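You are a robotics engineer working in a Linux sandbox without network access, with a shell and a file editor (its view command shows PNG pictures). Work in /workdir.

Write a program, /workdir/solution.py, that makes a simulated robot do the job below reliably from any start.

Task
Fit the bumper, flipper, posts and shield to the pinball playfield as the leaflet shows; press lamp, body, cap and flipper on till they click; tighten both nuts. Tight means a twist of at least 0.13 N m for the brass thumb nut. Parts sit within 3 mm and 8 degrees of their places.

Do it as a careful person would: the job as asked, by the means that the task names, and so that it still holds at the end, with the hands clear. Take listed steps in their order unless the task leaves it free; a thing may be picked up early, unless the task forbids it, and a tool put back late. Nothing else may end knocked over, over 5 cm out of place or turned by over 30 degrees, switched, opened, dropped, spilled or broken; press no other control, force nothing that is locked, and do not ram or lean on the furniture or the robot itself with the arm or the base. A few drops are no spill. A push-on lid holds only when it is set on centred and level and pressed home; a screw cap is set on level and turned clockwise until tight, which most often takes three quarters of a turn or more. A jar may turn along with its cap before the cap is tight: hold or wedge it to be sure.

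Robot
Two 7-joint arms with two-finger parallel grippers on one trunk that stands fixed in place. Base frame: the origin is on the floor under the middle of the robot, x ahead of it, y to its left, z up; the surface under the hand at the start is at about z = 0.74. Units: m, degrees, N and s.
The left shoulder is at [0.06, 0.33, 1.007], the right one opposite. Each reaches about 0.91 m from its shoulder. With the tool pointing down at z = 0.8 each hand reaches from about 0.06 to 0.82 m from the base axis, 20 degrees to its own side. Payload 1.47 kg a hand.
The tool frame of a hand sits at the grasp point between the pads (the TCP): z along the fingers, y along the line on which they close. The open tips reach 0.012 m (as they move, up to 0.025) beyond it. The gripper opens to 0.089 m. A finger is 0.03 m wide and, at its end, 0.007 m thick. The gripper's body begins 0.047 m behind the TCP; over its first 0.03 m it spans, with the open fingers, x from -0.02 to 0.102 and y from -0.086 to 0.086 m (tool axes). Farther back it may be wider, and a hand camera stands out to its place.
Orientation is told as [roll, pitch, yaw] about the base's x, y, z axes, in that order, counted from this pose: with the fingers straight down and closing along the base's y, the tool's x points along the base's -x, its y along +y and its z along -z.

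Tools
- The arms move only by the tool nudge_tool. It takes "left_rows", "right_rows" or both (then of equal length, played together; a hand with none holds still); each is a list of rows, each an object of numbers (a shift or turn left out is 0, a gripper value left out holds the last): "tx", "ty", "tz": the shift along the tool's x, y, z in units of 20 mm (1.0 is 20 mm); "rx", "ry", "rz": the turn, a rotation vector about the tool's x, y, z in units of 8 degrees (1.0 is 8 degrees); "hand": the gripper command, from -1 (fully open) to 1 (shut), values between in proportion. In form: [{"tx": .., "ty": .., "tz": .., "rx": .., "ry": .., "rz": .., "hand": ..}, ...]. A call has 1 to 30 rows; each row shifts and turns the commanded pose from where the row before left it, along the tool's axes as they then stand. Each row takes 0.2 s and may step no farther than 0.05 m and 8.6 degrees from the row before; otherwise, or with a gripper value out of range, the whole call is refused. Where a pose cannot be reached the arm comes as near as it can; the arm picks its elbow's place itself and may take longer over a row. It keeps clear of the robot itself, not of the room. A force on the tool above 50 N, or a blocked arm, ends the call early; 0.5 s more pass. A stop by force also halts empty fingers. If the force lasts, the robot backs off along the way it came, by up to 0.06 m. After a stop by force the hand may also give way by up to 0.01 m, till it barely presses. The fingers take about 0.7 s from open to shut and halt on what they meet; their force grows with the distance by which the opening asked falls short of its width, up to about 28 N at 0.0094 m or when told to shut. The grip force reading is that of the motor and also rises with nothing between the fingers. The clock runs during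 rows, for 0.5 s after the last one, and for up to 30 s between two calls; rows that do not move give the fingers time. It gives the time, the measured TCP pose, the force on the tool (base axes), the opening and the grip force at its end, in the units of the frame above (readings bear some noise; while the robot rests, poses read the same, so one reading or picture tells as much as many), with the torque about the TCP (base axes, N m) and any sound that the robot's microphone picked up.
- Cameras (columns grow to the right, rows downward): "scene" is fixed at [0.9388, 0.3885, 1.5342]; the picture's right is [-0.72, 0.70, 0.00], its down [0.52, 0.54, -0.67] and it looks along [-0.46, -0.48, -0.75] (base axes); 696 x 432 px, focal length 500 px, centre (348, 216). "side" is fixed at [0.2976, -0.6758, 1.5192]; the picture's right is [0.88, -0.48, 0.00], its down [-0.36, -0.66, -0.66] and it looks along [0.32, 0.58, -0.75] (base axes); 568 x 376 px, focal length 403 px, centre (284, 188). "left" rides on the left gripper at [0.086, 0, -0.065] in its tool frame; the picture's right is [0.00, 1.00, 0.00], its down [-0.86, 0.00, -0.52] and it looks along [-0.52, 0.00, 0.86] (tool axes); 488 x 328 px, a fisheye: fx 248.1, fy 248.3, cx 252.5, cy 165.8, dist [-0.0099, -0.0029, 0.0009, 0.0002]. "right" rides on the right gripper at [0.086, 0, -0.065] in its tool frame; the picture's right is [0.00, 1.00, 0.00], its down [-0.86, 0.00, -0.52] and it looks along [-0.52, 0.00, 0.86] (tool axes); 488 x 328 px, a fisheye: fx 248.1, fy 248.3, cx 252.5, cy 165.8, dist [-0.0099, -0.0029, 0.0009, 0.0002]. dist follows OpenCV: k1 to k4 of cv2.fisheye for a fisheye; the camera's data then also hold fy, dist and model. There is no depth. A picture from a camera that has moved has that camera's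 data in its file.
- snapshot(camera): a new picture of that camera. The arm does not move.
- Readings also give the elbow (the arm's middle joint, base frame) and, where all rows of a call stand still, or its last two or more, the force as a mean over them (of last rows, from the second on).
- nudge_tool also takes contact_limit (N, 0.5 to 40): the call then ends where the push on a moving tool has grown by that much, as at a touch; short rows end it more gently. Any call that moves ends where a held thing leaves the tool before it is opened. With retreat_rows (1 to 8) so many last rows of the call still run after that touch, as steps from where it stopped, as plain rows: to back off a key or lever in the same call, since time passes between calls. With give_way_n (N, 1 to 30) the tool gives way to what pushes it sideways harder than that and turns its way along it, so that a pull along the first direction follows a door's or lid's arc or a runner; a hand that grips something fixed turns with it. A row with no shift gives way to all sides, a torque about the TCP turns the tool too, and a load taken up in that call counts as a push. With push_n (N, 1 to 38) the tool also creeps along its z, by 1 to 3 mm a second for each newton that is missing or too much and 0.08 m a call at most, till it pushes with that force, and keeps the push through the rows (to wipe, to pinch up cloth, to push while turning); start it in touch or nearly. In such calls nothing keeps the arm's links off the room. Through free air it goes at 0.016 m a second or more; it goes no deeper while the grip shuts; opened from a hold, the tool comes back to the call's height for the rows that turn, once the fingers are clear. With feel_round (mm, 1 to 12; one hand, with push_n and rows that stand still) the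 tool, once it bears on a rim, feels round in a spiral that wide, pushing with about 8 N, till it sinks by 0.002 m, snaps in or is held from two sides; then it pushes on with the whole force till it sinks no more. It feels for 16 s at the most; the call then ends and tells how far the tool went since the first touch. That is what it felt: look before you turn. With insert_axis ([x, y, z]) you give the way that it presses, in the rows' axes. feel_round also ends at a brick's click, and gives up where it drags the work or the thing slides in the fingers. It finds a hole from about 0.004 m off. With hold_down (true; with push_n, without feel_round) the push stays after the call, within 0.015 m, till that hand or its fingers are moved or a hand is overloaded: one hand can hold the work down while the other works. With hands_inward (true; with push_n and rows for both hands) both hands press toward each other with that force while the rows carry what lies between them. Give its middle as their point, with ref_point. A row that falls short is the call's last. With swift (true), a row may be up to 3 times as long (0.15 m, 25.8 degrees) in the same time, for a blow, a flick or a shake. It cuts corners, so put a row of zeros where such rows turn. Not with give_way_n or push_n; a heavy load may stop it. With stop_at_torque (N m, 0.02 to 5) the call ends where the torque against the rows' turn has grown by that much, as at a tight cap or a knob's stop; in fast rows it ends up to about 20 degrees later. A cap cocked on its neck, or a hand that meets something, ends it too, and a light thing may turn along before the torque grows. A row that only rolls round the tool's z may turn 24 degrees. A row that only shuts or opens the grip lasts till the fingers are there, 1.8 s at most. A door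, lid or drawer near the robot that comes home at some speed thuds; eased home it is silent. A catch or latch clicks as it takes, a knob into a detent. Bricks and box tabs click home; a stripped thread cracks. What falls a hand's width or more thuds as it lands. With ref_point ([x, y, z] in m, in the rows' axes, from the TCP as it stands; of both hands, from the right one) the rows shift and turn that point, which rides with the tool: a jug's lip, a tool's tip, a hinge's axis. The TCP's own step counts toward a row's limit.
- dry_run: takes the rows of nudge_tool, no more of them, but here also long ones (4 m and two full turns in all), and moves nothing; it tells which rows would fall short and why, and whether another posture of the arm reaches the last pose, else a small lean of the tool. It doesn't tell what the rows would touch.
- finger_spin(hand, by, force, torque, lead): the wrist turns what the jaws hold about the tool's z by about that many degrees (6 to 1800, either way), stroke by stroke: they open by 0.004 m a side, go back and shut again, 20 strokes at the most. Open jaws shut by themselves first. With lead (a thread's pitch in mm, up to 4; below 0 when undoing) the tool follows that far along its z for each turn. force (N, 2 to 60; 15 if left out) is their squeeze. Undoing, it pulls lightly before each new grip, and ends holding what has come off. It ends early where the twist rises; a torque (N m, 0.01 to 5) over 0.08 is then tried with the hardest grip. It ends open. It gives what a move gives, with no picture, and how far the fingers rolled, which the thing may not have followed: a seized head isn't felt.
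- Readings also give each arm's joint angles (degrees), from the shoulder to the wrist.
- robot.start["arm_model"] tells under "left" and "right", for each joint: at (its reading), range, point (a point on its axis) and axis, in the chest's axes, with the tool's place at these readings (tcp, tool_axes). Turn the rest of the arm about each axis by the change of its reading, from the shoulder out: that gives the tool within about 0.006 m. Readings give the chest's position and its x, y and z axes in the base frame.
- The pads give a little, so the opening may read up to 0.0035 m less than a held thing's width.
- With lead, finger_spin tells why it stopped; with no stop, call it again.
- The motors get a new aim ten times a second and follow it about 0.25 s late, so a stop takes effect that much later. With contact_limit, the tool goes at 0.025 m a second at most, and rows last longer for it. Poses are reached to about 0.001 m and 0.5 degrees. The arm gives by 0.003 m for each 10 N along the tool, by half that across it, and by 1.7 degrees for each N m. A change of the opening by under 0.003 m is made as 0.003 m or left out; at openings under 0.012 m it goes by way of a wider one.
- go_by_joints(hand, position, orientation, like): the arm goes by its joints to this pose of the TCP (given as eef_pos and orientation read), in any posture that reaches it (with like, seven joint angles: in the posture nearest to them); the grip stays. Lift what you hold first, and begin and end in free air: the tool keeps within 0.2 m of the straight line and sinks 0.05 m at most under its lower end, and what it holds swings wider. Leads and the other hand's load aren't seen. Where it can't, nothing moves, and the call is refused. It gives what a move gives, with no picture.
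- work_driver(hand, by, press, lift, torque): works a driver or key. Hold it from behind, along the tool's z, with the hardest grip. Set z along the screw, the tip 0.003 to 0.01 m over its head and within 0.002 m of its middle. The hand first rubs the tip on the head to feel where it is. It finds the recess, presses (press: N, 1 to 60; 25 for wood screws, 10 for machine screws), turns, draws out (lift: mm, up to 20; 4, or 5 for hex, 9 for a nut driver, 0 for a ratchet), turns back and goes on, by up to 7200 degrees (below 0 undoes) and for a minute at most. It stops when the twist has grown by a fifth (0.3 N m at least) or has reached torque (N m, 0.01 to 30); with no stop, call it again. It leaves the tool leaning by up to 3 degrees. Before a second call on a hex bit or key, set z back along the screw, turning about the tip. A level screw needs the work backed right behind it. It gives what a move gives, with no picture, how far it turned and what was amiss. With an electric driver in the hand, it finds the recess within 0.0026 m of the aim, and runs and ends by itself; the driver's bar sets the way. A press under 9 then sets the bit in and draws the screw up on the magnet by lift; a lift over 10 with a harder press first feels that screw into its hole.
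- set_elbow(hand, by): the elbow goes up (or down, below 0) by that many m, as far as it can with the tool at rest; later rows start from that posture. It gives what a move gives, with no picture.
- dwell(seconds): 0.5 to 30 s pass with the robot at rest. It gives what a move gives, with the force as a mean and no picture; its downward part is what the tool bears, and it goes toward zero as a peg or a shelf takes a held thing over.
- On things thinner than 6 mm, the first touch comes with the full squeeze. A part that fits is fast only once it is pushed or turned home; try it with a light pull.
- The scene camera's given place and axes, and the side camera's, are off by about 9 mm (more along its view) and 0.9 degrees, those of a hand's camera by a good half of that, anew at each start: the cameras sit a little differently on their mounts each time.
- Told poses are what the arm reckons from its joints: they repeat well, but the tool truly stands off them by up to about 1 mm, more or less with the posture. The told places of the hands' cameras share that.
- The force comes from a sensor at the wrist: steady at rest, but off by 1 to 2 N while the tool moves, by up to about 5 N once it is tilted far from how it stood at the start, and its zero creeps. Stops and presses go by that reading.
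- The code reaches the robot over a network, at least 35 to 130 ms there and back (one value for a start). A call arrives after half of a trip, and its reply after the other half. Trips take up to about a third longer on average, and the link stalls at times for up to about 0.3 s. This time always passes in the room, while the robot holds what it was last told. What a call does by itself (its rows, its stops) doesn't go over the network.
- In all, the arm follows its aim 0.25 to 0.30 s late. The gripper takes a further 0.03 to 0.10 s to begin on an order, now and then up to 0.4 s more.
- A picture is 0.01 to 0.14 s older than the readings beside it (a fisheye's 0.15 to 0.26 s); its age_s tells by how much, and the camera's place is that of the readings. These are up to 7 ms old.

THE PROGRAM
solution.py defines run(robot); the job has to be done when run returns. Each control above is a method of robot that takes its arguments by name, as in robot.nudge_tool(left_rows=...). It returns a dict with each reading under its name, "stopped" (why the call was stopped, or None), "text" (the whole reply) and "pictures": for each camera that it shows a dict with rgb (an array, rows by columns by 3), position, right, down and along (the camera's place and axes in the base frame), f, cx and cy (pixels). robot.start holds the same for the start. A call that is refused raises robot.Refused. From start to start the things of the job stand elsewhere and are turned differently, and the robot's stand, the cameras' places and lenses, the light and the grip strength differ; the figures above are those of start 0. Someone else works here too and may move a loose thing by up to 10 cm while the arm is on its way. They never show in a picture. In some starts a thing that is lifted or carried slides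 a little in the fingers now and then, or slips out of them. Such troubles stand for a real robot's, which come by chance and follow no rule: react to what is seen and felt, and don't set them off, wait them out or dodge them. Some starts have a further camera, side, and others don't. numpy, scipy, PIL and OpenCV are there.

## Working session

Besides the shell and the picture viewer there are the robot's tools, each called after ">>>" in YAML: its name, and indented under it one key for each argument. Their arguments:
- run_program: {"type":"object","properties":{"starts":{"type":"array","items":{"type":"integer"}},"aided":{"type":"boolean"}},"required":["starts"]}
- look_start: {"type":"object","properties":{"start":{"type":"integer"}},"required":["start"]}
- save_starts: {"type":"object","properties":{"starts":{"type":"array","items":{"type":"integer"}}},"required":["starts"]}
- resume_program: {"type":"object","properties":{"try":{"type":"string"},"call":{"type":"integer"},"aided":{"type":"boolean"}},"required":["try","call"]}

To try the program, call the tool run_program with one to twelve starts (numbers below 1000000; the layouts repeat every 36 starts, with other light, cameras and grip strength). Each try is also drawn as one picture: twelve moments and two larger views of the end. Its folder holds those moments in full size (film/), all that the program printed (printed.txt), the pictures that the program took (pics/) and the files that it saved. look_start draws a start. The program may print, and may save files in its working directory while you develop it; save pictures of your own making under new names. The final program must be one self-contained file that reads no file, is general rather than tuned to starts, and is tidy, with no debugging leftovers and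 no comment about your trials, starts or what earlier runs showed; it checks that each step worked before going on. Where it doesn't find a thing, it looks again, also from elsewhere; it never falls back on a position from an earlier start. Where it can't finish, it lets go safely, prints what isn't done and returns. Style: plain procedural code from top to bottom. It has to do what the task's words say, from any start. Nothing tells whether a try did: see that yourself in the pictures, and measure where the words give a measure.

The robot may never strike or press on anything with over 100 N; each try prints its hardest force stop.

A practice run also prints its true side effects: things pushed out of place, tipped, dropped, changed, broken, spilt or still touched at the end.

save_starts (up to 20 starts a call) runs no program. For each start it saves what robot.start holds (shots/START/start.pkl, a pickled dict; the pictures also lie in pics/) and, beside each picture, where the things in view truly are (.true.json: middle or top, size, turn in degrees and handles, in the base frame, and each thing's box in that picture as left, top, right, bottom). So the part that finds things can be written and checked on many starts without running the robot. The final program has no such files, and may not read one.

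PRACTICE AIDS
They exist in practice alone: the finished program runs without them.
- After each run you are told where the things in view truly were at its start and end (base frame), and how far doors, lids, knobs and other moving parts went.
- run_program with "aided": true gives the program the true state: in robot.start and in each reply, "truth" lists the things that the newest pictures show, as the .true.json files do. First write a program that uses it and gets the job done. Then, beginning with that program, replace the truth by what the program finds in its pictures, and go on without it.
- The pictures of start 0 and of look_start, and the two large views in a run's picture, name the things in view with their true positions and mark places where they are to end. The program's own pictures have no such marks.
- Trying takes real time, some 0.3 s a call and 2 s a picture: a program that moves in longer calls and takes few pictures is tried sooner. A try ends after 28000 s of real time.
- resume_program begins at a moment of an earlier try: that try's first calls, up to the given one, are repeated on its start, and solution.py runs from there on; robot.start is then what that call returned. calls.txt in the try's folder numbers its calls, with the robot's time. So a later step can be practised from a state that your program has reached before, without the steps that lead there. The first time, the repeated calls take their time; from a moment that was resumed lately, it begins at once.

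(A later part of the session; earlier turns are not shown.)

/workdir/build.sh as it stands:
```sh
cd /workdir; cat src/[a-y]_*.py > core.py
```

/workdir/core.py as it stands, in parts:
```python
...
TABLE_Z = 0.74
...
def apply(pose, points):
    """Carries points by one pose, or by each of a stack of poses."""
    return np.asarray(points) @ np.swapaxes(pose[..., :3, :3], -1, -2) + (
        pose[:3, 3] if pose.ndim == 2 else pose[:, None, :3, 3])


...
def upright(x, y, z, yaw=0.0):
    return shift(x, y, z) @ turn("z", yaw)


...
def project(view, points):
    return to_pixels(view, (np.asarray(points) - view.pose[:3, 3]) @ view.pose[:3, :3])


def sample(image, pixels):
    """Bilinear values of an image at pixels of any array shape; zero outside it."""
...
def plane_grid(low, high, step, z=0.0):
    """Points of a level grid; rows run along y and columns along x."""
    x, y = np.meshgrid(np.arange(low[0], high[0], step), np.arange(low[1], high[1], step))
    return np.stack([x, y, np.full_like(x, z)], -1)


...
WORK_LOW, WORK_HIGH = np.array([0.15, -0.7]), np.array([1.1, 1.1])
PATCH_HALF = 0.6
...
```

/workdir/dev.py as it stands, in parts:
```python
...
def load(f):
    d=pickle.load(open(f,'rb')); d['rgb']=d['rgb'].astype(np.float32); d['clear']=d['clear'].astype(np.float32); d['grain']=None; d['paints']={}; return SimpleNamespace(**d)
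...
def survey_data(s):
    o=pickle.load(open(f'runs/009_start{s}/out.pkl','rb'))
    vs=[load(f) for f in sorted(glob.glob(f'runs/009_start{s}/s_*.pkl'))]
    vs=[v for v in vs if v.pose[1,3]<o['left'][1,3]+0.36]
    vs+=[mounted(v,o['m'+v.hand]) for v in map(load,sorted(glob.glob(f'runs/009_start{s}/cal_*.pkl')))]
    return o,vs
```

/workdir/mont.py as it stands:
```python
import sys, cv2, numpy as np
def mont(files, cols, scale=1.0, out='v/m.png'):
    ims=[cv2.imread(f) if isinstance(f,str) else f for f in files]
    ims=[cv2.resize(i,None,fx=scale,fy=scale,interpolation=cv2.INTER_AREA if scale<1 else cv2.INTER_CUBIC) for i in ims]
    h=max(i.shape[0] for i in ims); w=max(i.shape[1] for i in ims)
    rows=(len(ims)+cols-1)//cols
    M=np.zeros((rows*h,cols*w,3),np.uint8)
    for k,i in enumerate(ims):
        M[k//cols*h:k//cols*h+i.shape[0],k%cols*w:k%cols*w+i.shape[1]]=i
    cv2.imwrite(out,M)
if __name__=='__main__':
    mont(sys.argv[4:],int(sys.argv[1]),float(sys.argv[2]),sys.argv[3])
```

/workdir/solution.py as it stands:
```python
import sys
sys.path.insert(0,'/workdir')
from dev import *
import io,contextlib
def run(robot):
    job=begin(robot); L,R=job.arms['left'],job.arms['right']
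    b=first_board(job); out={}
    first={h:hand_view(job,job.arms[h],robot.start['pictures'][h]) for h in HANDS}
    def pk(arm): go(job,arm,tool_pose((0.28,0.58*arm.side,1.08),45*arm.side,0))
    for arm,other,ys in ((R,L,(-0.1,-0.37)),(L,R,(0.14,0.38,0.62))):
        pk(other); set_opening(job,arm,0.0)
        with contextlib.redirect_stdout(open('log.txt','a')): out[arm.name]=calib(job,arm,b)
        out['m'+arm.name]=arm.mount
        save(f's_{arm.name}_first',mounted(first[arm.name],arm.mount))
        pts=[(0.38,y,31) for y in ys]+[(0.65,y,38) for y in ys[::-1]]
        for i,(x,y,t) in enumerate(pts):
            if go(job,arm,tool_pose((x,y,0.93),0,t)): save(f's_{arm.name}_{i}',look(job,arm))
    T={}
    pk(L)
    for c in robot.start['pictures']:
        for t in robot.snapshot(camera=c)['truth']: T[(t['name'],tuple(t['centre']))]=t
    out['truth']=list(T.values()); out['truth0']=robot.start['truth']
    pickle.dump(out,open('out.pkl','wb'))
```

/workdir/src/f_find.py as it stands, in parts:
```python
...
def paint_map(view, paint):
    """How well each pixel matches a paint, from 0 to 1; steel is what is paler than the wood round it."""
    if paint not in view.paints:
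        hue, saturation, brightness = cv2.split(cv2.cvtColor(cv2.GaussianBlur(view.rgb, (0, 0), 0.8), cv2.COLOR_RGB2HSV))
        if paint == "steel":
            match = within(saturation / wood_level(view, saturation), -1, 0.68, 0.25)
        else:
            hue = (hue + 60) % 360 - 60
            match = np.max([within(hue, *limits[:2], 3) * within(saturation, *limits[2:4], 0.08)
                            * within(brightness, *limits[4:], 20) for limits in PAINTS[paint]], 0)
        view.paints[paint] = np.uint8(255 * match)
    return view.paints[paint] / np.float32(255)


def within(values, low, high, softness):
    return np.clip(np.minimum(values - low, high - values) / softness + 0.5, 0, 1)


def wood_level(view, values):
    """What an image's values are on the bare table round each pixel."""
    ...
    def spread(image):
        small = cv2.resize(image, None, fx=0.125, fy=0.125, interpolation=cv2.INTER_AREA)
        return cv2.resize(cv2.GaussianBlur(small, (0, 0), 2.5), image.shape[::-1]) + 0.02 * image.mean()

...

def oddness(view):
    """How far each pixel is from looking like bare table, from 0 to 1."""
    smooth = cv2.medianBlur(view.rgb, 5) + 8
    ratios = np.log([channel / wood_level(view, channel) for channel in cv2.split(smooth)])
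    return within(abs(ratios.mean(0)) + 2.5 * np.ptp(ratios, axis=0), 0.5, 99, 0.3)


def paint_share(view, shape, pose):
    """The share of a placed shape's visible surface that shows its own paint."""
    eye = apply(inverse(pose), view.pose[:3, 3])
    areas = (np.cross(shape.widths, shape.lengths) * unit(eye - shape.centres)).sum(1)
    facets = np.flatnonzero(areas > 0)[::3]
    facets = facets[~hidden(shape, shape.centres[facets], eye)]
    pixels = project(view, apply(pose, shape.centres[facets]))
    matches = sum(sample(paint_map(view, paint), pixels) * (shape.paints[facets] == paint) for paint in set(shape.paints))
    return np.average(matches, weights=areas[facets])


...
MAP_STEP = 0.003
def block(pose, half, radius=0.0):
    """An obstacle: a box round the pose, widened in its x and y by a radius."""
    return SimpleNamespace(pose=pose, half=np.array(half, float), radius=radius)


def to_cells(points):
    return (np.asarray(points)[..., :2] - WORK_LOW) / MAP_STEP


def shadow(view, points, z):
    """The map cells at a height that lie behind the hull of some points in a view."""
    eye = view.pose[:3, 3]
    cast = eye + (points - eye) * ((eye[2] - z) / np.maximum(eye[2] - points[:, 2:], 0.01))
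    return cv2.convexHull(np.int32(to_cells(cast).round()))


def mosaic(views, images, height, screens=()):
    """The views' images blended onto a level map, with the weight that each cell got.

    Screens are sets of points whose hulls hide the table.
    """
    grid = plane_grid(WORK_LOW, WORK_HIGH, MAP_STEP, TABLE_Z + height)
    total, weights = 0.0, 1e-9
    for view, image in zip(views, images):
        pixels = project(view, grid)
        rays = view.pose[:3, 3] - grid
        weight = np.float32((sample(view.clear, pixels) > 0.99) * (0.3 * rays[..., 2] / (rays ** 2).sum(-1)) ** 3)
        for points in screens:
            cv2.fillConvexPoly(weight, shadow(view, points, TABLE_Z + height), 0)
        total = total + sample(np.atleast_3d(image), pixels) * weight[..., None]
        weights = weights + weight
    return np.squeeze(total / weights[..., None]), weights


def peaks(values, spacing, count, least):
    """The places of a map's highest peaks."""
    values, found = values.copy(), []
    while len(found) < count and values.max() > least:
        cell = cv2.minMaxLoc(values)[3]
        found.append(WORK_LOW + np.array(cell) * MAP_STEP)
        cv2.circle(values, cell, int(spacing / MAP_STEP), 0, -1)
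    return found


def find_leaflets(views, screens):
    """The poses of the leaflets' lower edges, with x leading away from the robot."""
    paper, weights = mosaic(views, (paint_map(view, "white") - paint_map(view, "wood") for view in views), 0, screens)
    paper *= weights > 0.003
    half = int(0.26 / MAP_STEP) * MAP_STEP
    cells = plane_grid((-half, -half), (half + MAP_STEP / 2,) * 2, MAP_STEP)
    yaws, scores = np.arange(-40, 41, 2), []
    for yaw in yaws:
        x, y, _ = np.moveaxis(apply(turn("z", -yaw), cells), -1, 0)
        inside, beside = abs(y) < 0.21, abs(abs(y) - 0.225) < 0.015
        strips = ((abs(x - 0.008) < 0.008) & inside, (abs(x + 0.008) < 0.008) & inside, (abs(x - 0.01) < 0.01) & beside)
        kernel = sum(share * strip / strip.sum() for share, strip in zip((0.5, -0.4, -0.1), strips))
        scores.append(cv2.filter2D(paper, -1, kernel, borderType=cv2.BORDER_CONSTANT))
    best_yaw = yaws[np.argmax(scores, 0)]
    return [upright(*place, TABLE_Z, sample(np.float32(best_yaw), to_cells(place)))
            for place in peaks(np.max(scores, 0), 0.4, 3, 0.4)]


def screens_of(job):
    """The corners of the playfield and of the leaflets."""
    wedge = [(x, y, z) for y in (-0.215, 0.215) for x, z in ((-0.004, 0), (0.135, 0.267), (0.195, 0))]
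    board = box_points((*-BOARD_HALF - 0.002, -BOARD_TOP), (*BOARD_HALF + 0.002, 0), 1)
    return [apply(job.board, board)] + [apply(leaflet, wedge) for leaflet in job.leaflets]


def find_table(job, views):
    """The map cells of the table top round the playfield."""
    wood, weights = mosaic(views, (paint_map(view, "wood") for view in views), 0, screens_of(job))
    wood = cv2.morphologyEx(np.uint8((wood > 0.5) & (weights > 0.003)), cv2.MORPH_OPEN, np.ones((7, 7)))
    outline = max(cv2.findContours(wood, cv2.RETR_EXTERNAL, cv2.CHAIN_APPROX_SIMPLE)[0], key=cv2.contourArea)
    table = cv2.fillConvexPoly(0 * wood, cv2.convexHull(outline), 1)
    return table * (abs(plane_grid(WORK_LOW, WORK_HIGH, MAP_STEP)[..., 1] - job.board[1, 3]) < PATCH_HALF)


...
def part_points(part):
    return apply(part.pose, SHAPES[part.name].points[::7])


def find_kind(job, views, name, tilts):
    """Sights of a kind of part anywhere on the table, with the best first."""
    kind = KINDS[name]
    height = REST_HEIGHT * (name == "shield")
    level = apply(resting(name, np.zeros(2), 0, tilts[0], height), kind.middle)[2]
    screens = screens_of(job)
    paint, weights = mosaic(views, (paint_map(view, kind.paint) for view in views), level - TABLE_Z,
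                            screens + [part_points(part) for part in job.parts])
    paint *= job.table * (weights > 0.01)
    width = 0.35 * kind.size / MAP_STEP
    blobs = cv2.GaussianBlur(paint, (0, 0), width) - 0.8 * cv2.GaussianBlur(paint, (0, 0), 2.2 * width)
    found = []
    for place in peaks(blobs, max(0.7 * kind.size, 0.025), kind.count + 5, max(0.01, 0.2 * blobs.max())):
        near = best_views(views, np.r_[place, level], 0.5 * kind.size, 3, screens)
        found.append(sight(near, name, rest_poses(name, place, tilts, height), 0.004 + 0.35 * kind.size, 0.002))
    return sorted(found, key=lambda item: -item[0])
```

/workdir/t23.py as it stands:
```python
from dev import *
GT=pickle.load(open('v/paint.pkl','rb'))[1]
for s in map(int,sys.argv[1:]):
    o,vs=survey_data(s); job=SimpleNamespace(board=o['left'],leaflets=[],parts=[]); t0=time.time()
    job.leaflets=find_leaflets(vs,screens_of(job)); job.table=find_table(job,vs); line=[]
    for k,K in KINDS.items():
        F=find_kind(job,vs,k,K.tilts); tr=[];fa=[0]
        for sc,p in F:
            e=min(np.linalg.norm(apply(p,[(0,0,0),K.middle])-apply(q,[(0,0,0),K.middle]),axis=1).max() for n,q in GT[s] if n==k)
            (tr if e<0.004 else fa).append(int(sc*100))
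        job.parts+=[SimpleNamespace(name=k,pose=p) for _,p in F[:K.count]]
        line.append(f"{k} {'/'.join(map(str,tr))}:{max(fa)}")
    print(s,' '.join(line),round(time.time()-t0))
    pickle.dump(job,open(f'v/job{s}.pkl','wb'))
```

View /workdir/v/m.png

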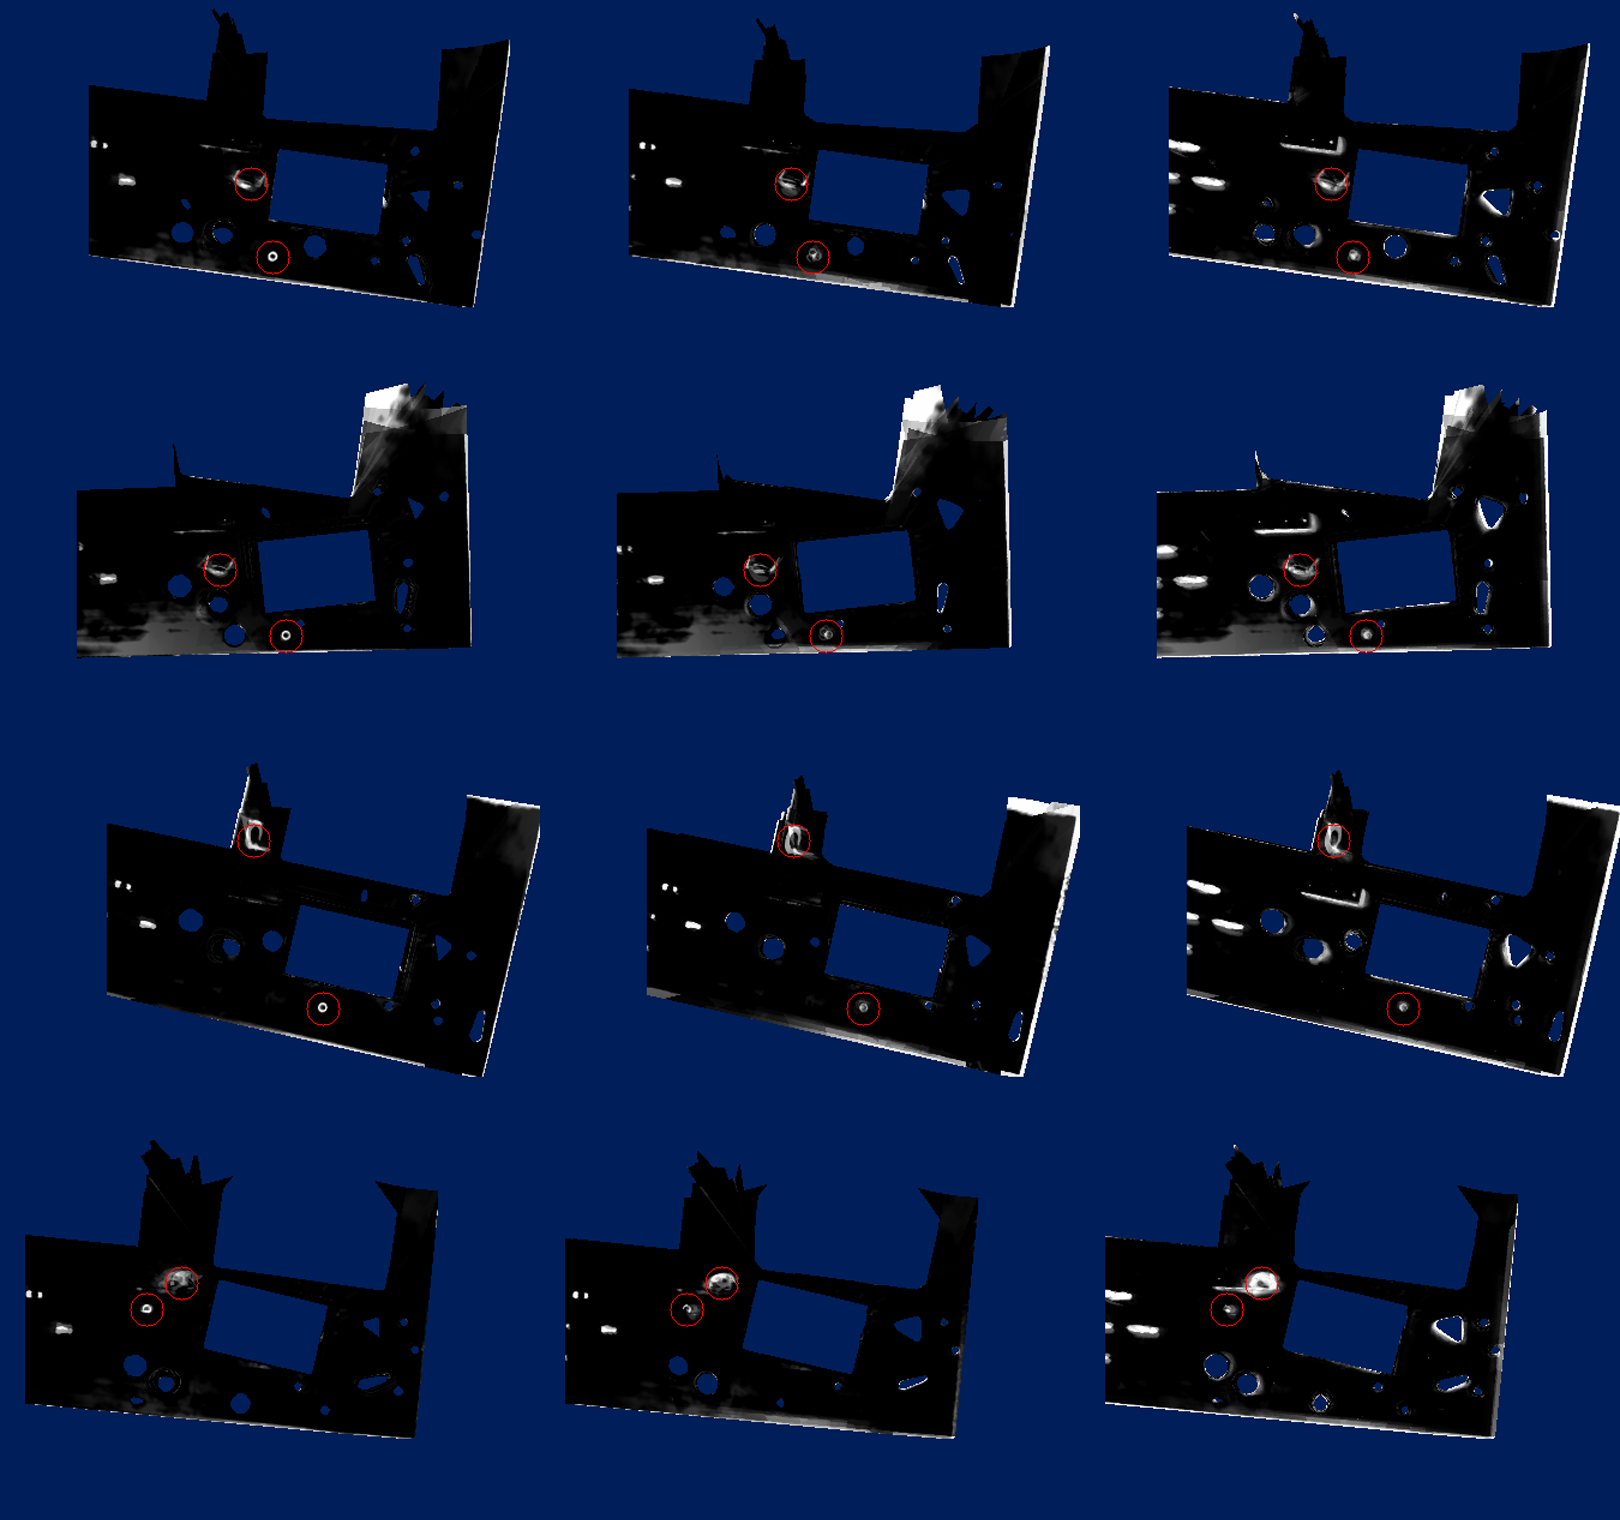

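```bash
cd /workdir && python3 - <<'E'
s=open('src/f_find.py').read()
a=s.index('def mosaic'); b=s.index('def peaks')
s=s[:a]+'''def mosaic(job, views, images, height=0.0, parts=()):
    """The views' images of the table blended onto a level map, and where it is seen well enough.

    What the playfield, the leaflets and the given parts cover is left out.
    """
    grid = plane_grid(WORK_LOW, WORK_HIGH, MAP_STEP, TABLE_Z + height)
    screens = screens_of(job) + [part_points(part) for part in parts]
    total, weights = 0.0, 1e-9
    for view, image in zip(views, images):
        pixels = project(view, grid)
        rays = view.pose[:3, 3] - grid
        weight = np.float32((sample(view.clear, pixels) > 0.99) * (0.3 * rays[..., 2] / (rays ** 2).sum(-1)) ** 3)
        weight *= sample(job.table, to_cells(grid - rays * height / rays[..., 2:]))
        for points in screens:
            cv2.fillConvexPoly(weight, shadow(view, points, TABLE_Z + height), 0)
        weight = cv2.erode(weight, np.ones((3, 3)))
        total = total + sample(np.atleast_3d(image), pixels) * weight[..., None]
        weights = weights + weight
    seen = weights > 0.005
    return np.squeeze(total * (seen / weights)[..., None]), seen


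'''+s[b:]
s=s.replace('''def find_leaflets(views, screens):''','def find_leaflets(job, views):')
s=s.replace('''    paper, weights = mosaic(views, (paint_map(view, "white") - paint_map(view, "wood") for view in views), 0, screens)
    paper *= weights > 0.003
''','''    paper, _ = mosaic(job, views, (paint_map(view, "white") - paint_map(view, "wood") for view in views))
''')
s=s.replace('''    wood, weights = mosaic(views, (paint_map(view, "wood") for view in views), 0, screens_of(job))
    wood = cv2.morphologyEx(np.uint8((wood > 0.5) & (weights > 0.003)), cv2.MORPH_OPEN, np.ones((7, 7)))''','''    wood, _ = mosaic(job, views, (paint_map(view, "wood") for view in views))
    wood = cv2.morphologyEx(np.uint8(wood > 0.3), cv2.MORPH_OPEN, np.ones((7, 7)))''')
s=s.replace('''    return table * (abs(plane_grid(WORK_LOW, WORK_HIGH, MAP_STEP)[..., 1] - job.board[1, 3]) < PATCH_HALF)''','''    x, y, _ = np.moveaxis(plane_grid(WORK_LOW, WORK_HIGH, MAP_STEP), -1, 0)
    return table * (abs(y - job.board[1, 3]) < PATCH_HALF) * (x < 1.0)''')
s=s.replace('''    paint, weights = mosaic(views, (paint_map(view, kind.paint) for view in views), level - TABLE_Z,
                            screens + [part_points(part) for part in job.parts])
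    paint *= job.table * (weights > 0.01)
''','''    paint, _ = mosaic(job, views, (paint_map(view, kind.paint) for view in views), level - TABLE_Z, job.parts)
    paint = cv2.morphologyEx(paint, cv2.MORPH_TOPHAT, np.ones((int(kind.size / MAP_STEP) + 3,) * 2))
''')
s=s.replace('''            match = within(saturation / wood_level(view, saturation), -1, 0.68, 0.25)''','''            match = within(saturation / wood_level(view, saturation), -1, 0.68, 0.25)
            match = cv2.morphologyEx(match, cv2.MORPH_TOPHAT, np.ones((45, 45)))''')
a=s.index('def oddness'); b=s.index('def paint_share')
s=s[:a]+'''def against_wood(view):
    """The logarithm of each pixel's colour over that of the bare table round it."""
    return np.dstack([np.log(channel / wood_level(view, channel)) for channel in cv2.split(view.rgb + 8)])


'''+s[b:]
s=s.replace('cv2.GaussianBlur(small, (0, 0), 2.5)','cv2.GaussianBlur(small, (0, 0), 4)')
s+='''

def find_clutter(job, views):
    """Obstacles round whatever else lies on the table."""
    ratios, _ = mosaic(job, views, map(against_wood, views), 0.012, job.parts)
    odd = np.uint8(abs(ratios.mean(-1)) + 1.5 * np.ptp(ratios, axis=-1) > 0.27)
    odd = cv2.morphologyEx(cv2.morphologyEx(odd, cv2.MORPH_CLOSE, np.ones((3, 3))), cv2.MORPH_OPEN, np.ones((4, 4)))
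    clutter = []
    for outline in cv2.findContours(odd, cv2.RETR_EXTERNAL, cv2.CHAIN_APPROX_SIMPLE)[0]:
        middle, size, yaw = cv2.minAreaRect(outline)
        pose = upright(*WORK_LOW + np.array(middle) * MAP_STEP, TABLE_Z, yaw)
        clutter.append(block(pose, (*np.array(size) * MAP_STEP / 2, 0.02)))
    return clutter
'''
open('src/f_find.py','w').write(s)
E
./build.sh; sed -i 's/parts=\[\]); t0/parts=[],table=np.ones(plane_grid(WORK_LOW,WORK_HIGH,MAP_STEP).shape[:2],np.uint8)); t0/; s/find_leaflets(vs,screens_of(job))/find_leaflets(job,vs)/' t23.py
export OMP_NUM_THREADS=1; python3 t23.py 0 1 2 3 4 5 & python3 t23.py 6 7 8 9 10 11; wait
cat > t24.py <<'E'
from dev import *
ims=[]
for s in range(12):
    o,vs=survey_data(s); job=pickle.load(open(f'v/job{s}.pkl','rb'))
    r,seen=mosaic(job,vs,map(against_wood,vs),0.012,job.parts); m=abs(r.mean(-1))+1.5*np.ptp(r,axis=-1)
    im=np.dstack([(m*400).clip(0,255)]*3).astype(np.uint8); im[~seen]=(90,30,0)
    for c in find_clutter(job,vs): cv2.polylines(im,[np.int32(to_cells(apply(c.pose,c.half*[(1,1,0),(1,-1,0),(-1,-1,0),(-1,1,0)])).round())],True,(0,0,255))
    ims.append(np.rot90(im[30:500,30:290])[:,::-1])
mont(ims,4,1)
E
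python3 t24.py
```

```text
0 cap 90:7 skirt 74:42 shield 74:18 body 70:9 flipper 77/77:15 post 61/54/41:3 nut 72/64:12 lamp 34:0 ring 31:13 spring 50:13 25
1 cap 84:31 skirt 75:26 shield 70:16 body 69:18 flipper 76/76:24 post 70/58/39:0 nut 60/48:25 lamp 37:0 ring 29:14 spring 37:7 25
2 cap 84:15 skirt 83:5 shield 66:17 body 77:12 flipper 74/73:27 post 67/45/40:0 nut 71/65:4 lamp 22:0 ring 39/31:12 spring 45:11 23
3 cap 84:36 skirt 80:1 shield 71:15 body 76:13 flipper 77/77:18 post 69/52/51:0 nut 70/66:18 lamp 26:0 ring 62:13 spring 57:13 25
4 cap 75:34 skirt 84:6 shield 65:16 body 77:22 flipper 73/73:16 post 48/47/46:0 nut 70/59:11 lamp 36:0 ring 36:11 spring 54:10 26
5 cap 87:28 skirt 75:41 shield 69:21 body 60:30 flipper 82/78:14 post 59/57/56:0 nut 72/60:10 lamp 35:0 ring :13 spring 46:10 25
6 cap 80:32 skirt 78:9 shield 52:21 body 54:8 flipper 70/65:25 post 54/37/33:0 nut 43/38:3 lamp 36:0 ring 26:11 spring 45:11 25
7 cap 81:34 skirt 67:48 shield 72:15 body 62:4 flipper 81/72:15 post 66/54/52:7 nut 69/67:10 lamp 50:0 ring 47/47:12 spring 47:12 25
8 cap 70/69:22 skirt 77:5 shield 58:22 body 66:20 flipper 83/75:29 post 68/49/42:0 nut 74/60:8 lamp 35:18 ring 32/26:16 spring 59:15 25
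9 cap 80:29 skirt 83:23 shield 66:20 body 71:26 flipper 76/72:20 post 72/56/51:0 nut 71/69:6 lamp 47:0 ring 63:35 spring 40:14 26
10 cap 79:40 skirt 86:9 shield 68:21 body 68:9 flipper 76/76:13 post 67/47/45:0 nut 74/53:13 lamp 29:0 ring 39:13 spring :19 25
11 cap 82:29 skirt 83:14 shield 70:15 body 72:24 flipper 79/78:17 post 54/47/26:0 nut 64/60:8 lamp 44:0 ring 65:43 spring 51:9 27
```

View /workdir/v/m.png

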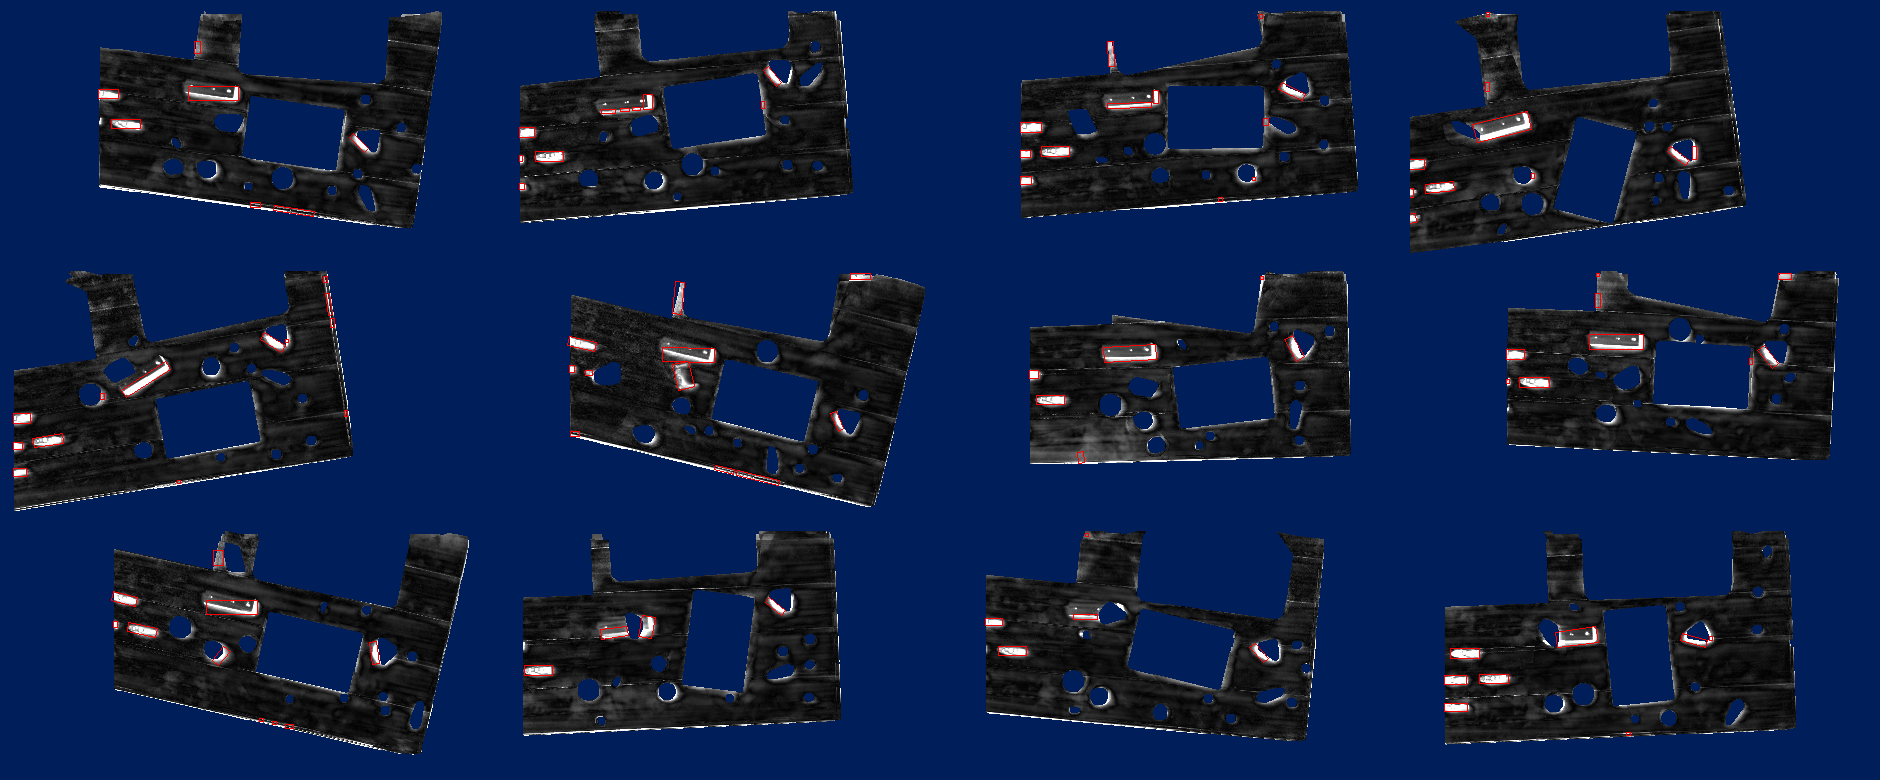

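```bash
cd /workdir && ls && wc -l src/* dev.py solution.py && cat build.sh && cat src/a_base.py src/b_arm.py
```

```text
__pycache__
build.sh
cam.py
core.py
dev.py
kin.py
last.sh
lib0.py
mont.py
pics
runs
shots
show.py
solution.py
src
start0
t1.py
t10.py
t11.py
t12.py
t13.py
t14.py
t15.py
t16.py
t17.py
t18.py
t19.py
t2.py
t20.py
t21.py
t22.py
t23.py
t24.py
t3.py
t4.py
t5.py
t6.py
t7.py
t8.py
t9.py
tr.py
v
  155 src/a_base.py
  173 src/b_arm.py
  155 src/c_board.py
   27 src/d_calib.py
  187 src/e_shapes.py
  259 src/f_find.py
  113 dev.py
   23 solution.py
 1092 total
cd /workdir; cat src/[a-y]_*.py > core.py
"""Assemble the pinball playfield piece as its leaflet shows.

Lengths are in metres and angles in degrees unless a name says otherwise.
Poses are 4 x 4 matrices in the base frame.
"""
import itertools
from types import SimpleNamespace

import cv2
import numpy as np
from scipy.ndimage import gaussian_filter1d
from scipy.optimize import least_squares
from scipy.spatial.transform import Rotation

MM = 0.001
HANDS = ("left", "right")
TABLE_Z = 0.74
UP = np.array([0.0, 0.0, 1.0])


# ---------------------------------------------------------------- geometry

def unit(v):
    v = np.asarray(v, float)
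    return v / (np.linalg.norm(v, axis=-1, keepdims=True) + 1e-12)


def frame(position=(0, 0, 0), rotation=np.eye(3)):
    pose = np.eye(4)
    pose[:3, :3] = rotation
    pose[:3, 3] = position
    return pose


def shift(x=0.0, y=0.0, z=0.0):
    return frame((x, y, z))


def turn(axis, degrees):
    return frame(rotation=Rotation.from_euler(axis, degrees, degrees=True).as_matrix())


def twist(x):
    """The pose given by a shift in millimetres and a rotation vector in degrees."""
    return frame(np.asarray(x[:3]) * MM, Rotation.from_rotvec(np.radians(x[3:6])).as_matrix())


def untwist(pose):
    return np.r_[pose[:3, 3] / MM, np.degrees(Rotation.from_matrix(pose[:3, :3]).as_rotvec())]


def inverse(pose):
    return frame(-pose[:3, 3] @ pose[:3, :3], pose[:3, :3].T)


def apply(pose, points):
    """Carries points by one pose, or by each of a stack of poses."""
    return np.asarray(points) @ np.swapaxes(pose[..., :3, :3], -1, -2) + (
        pose[:3, 3] if pose.ndim == 2 else pose[:, None, :3, 3])


def heading(v):
    return np.degrees(np.arctan2(v[1], v[0]))


def wrap(degrees):
    return (degrees + 180) % 360 - 180


def upright(x, y, z, yaw=0.0):
    return shift(x, y, z) @ turn("z", yaw)


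def arc(centre, radius, count, start=0.0, end=360.0):
    """Points on a circular arc in the plane and their outward normals."""
    angles = np.radians(start + (end - start) * (np.arange(count) + 0.5) / count)
    normals = np.c_[np.cos(angles), np.sin(angles)]
    return np.asarray(centre) + radius * normals, normals


def rounded_outline(centres, radii, step):
    """Points and normals round the hull of circles that are listed anticlockwise."""
    centres = np.array(centres, float)
    count = len(centres)
    sides = []
    for i in range(count):
        span = centres[(i + 1) % count] - centres[i]
        taper = (radii[i] - radii[(i + 1) % count]) / np.linalg.norm(span)
        sides.append(heading(span) - np.degrees(np.arccos(taper)))
    pieces = []
    for i in range(count):
        sweep = (sides[i] - sides[i - 1]) % 360
        pieces.append(arc(centres[i], radii[i], int(np.radians(sweep) * radii[i] / step) + 1,
                          sides[i - 1], sides[i - 1] + sweep))
        normal = np.array([np.cos(np.radians(sides[i])), np.sin(np.radians(sides[i]))])
        first = centres[i] + radii[i] * normal
        last = centres[(i + 1) % count] + radii[(i + 1) % count] * normal
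        points = np.linspace(first, last, int(np.linalg.norm(last - first) / step) + 2)
        pieces.append((points, np.tile(normal, (len(points), 1))))
    return np.vstack([p for p, _ in pieces]), np.vstack([n for _, n in pieces])


def lifted(points, z=0.0):
    return np.c_[points, np.full(len(points), z)]


# ---------------------------------------------------------------- cameras

def make_view(picture):
    axes = np.array([picture["right"], picture["down"], picture["along"]]).T
    told = frame(picture["position"], Rotation.from_matrix(axes).as_matrix())
    return SimpleNamespace(
        rgb=np.asarray(picture["rgb"], np.float32), told=told, pose=told,
        focus=np.array([picture["f"], picture.get("fy", picture["f"])]),
        centre=np.array([picture["cx"], picture["cy"]]), dist=picture.get("dist"),
        clear=np.ones(picture["rgb"].shape[:2], np.float32), grain=None, paints={}, hand=None)


def to_pixels(view, local):
    """Pixels of points that are given in the camera's own frame."""
    if view.dist is None:
        scale = 1 / np.maximum(local[..., 2], 1e-3)
    else:
        radius = np.hypot(local[..., 0], local[..., 1]) + 1e-12
        angle = np.arctan2(radius, local[..., 2])
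        square = np.minimum(angle * angle, 2.0)
        k = view.dist
        scale = angle * (1 + square * (k[0] + square * (k[1] + square * (k[2] + square * k[3])))) / radius
    return view.centre + view.focus * local[..., :2] * scale[..., None]


def project(view, points):
    return to_pixels(view, (np.asarray(points) - view.pose[:3, 3]) @ view.pose[:3, :3])


def sample(image, pixels):
    """Bilinear values of an image at pixels of any array shape; zero outside it."""
    flat = np.ascontiguousarray(pixels, np.float32).reshape(-1, 2)
    padded = np.zeros((-(-len(flat) // 512) * 512, 2), np.float32)
    padded[:len(flat)] = flat
    values = cv2.remap(image, padded.reshape(-1, 512, 2), None, cv2.INTER_LINEAR)
    return values.reshape(len(padded), -1)[:len(flat)].reshape(pixels.shape[:-1] + image.shape[2:])


def plane_grid(low, high, step, z=0.0):
    """Points of a level grid; rows run along y and columns along x."""
    x, y = np.meshgrid(np.arange(low[0], high[0], step), np.arange(low[1], high[1], step))
    return np.stack([x, y, np.full_like(x, z)], -1)


def flatten(view, grid, blur=0.0):
    """The picture laid onto a grid of points, and where it shows the grid."""
    pixels = project(view, grid)
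    rgb = cv2.GaussianBlur(view.rgb, (0, 0), blur) if blur else view.rgb
    return sample(rgb, pixels), sample(view.clear, pixels) > 0.9


# ---------------------------------------------------------------- kinematics

TOOL_DOWN = np.diag([-1.0, 1.0, -1.0, 1.0])
CAMERA_IN_TOOL = shift(0.0864, 0, -0.064) @ turn("y", -31.1) @ turn("z", 90)
FULL_OPENING = 0.0885


def make_arm(start, hand):
    model = {key: np.array(value, float) for key, value in start["arm_model"][hand].items()}
    chest = np.array(start["chest position"])
    return SimpleNamespace(
        name=hand, side=1 if hand == "left" else -1, at=model["at"], limits=model["range"],
        points=model["point"] + chest, axes=unit(model["axis"]), shoulder=model["point"][0] + chest,
        home=frame(model["tcp"] + chest, Rotation.from_matrix(model["tool_axes"].T).as_matrix()),
        mount=np.eye(4), aim=None, held=None)


def forward(arm, joints):
    """Tool poses, joint places and joint axes for a stack of joint angles."""
    carried = np.tile(np.eye(4), (len(joints), 1, 1))
    places, axes = [], []
    for i, (point, axis) in enumerate(zip(arm.points, arm.axes)):
        places.append(carried[:, :3, :3] @ point + carried[:, :3, 3])
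        axes.append(carried[:, :3, :3] @ axis)
        link = np.tile(np.eye(4), (len(joints), 1, 1))
        link[:, :3, :3] = Rotation.from_rotvec(np.radians(joints[:, i] - arm.at[i])[:, None] * axis).as_matrix()
        link[:, :3, 3] = point - link[:, :3, :3] @ point
        carried = carried @ link
    return carried @ arm.home, np.stack(places, 1), np.stack(axes, 1)


def solve_joints(arm, poses, seed=None):
    """Elbow-up joint angles for a stack of tool poses, and which poses they reach."""
    if seed is None:
        wrist = poses[:, :3, 3] - 0.25 * poses[:, :3, 2] - arm.shoulder
        joints = np.tile([0.0, 15, 0, 115, 0, 70, 0], (len(poses), 1))
        joints[:, 0] = -arm.side * heading(wrist.T)
        rest = np.swapaxes(forward(arm, joints)[0], 1, 2)[:, :3, :3] @ poses[:, :3, :3]
        joints[:, 6] = -arm.side * heading((rest[:, 0, 0] + rest[:, 1, 1], rest[:, 1, 0] - rest[:, 0, 1]))
    else:
        joints = np.array(np.broadcast_to(seed, (len(poses), 7)), float)
    freedom = np.array([1, 1, 0.5, 1, 1, 1, 1])
    for _ in range(25):
        tool, places, axes = forward(arm, joints)
        spin = Rotation.from_matrix(poses[:, :3, :3] @ np.swapaxes(tool[:, :3, :3], 1, 2)).as_rotvec()
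        error = np.c_[poses[:, :3, 3] - tool[:, :3, 3], 0.2 * spin]
        rates = np.concatenate([np.cross(axes, tool[:, None, :3, 3] - places), 0.2 * axes], 2) * freedom[:, None]
        pull = np.linalg.solve(np.swapaxes(rates, 1, 2) @ rates + 1e-4 * np.eye(6), error[..., None])
        step = np.degrees((rates @ pull)[..., 0] * freedom)
        joints += step * np.minimum(1, 20 / (abs(step).max(1, keepdims=True) + 1e-9))
        if seed is None:
            joints[:, 6] = wrap(joints[:, 6])
        joints = np.clip(joints, arm.limits[:, 0] + 3, arm.limits[:, 1] - 3)
    return joints, np.linalg.norm(error, axis=1) < 0.0005


def tool_pose(position, azimuth, tilt=0.0, spin=0.0):
    """A hand with its camera toward the azimuth, its fingers swung that way by tilt, then rolled by spin."""
    return upright(*position, azimuth) @ turn("y", -tilt) @ turn("x", 180) @ turn("z", spin)


def tip_reach(opening):
    """How far the fingertips stand beyond the tool point at an opening."""
    return np.interp(opening / MM, (0, 15, 30, 45, 60, 75, 89), (24.4, 25.1, 24.8, 23.4, 20.9, 17.2, 12)) * MM


def hand_boxes(opening):
    """The hand as boxes (low corner, high corner) in the tool frame; the first eight are its fingers."""
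    pad, tip = opening / 2 / MM, tip_reach(opening) / MM
    finger = np.array([[(-15, pad, tip - 7), (15, pad + 7, tip)],
                       [(-15, pad, tip - 40), (15, pad + 14, tip - 7)],
                       [(-15, pad + 2, tip - 55), (15, pad + 24, tip - 40)],
                       [(-12, pad + 2, -80), (12, min(pad + 48, 86), tip - 52)]])
    body = [[(-30, -54, -190), (38, 54, -45)], [(-56, -17, -120), (-30, 17, -82)], [(38, -15, -125), (106, 15, -55)]]
    return np.sort(np.concatenate([finger, finger * (1, -1, 1), body]), 1) * MM


def box_points(low, high, step):
    """Points all over the faces of a box."""
    lines = [np.linspace(a, b, int((b - a) / step) + 2) for a, b in zip(low, high)]
    points = np.stack(np.meshgrid(*lines), -1).reshape(-1, 3)
    return points[((points == low) | (points == high)).any(1)]


# ---------------------------------------------------------------- moving

def reading(job, arm, name):
    return np.array(job.state[f"{arm.name}_{name}"], float)


def tool_now(job, arm):
    return shift(*reading(job, arm, "eef_pos")) @ turn("xyz", reading(job, arm, "orientation")) @ TOOL_DOWN


def rows_between(start, end, step, turn_step=8.0):
    """Rows for nudge_tool along a straight line with an even turn."""
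    change = untwist(inverse(start) @ end)
    count = int(max(np.linalg.norm(change[:3]) * MM / step, np.linalg.norm(change[3:]) / turn_step) - 1e-6) + 1
    rows = []
    for i in range(count):
        ahead = change[:3] @ twist(change * i / count)[:3, :3]
        rows.append(dict(zip(("tx", "ty", "tz", "rx", "ry", "rz"),
                             map(float, np.r_[ahead / 20, change[3:] / 8] / count))))
    return rows


def nudge(job, arm, rows, **options):
    job.state = job.robot.nudge_tool(**{f"{arm.name}_rows": rows}, **options)
    job.settled = False
    return job.state["stopped"]


def glide(job, arm, pose, step=0.02, **options):
    """Moves the tool straight to a pose; gives the reason if it was stopped."""
    rows = rows_between(arm.aim, pose, step)
    stopped = None
    while rows and not stopped:
        stopped = nudge(job, arm, rows[:30], **options)
        rows = rows[30:]
    arm.aim = tool_now(job, arm) if stopped else pose
    return stopped


def swing(job, arm, pose, joints):
    """Goes to a pose by the joints; False if the robot won't."""
    angles = Rotation.from_matrix((pose @ TOOL_DOWN)[:3, :3]).as_euler("xyz", degrees=True)
    try:
        job.state = job.robot.go_by_joints(hand=arm.name, position=pose[:3, 3].tolist(),
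                                           orientation=angles.tolist(), like=joints.tolist())
    except job.robot.Refused as refusal:
        print("refused", refusal)
        return False
    job.settled = False
    arm.aim = tool_now(job, arm) if job.state["stopped"] else pose
    return not job.state["stopped"]


def set_opening(job, arm, width):
    nudge(job, arm, [{"hand": float(np.clip(1 - 2 * (width + 0.0005) / 0.089, -1, 1))}])


def settle(job):
    if not job.settled:
        job.state = job.robot.dwell(seconds=0.5)
        job.settled = True


def look(job, arm):
    """A picture from a hand at rest, with the camera's corrected place."""
    settle(job)
    return hand_view(job, arm, job.robot.snapshot(camera=arm.name)["pictures"][arm.name])


def hand_view(job, arm, picture):
    view = make_view(picture)
    view.hand, view.tool, view.opening = arm.name, tool_now(job, arm), float(reading(job, arm, "opening"))
    return mounted(view, arm.mount)


def mounted(view, mount):
    """Gives a hand's view its camera's true place and blanks the lens's rim and the hand itself."""
    view.pose = view.told @ mount
    covered = cv2.morphologyEx(np.uint8(view.rgb.max(-1) < 14), cv2.MORPH_OPEN, np.ones((9, 9)))
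    covered[:, 80:-80] = 0
    covered = cv2.dilate(covered, np.ones((7, 7)))
    covered[302:] = 1
    for low, high in hand_boxes(view.opening)[:8]:
        pixels = project(view, apply(view.tool, box_points(low, high, 0.02)))
        cv2.fillConvexPoly(covered, cv2.convexHull(np.int32(pixels.round())), 1)
    view.clear, view.grain = np.float32(1 - covered), None
    return view
```

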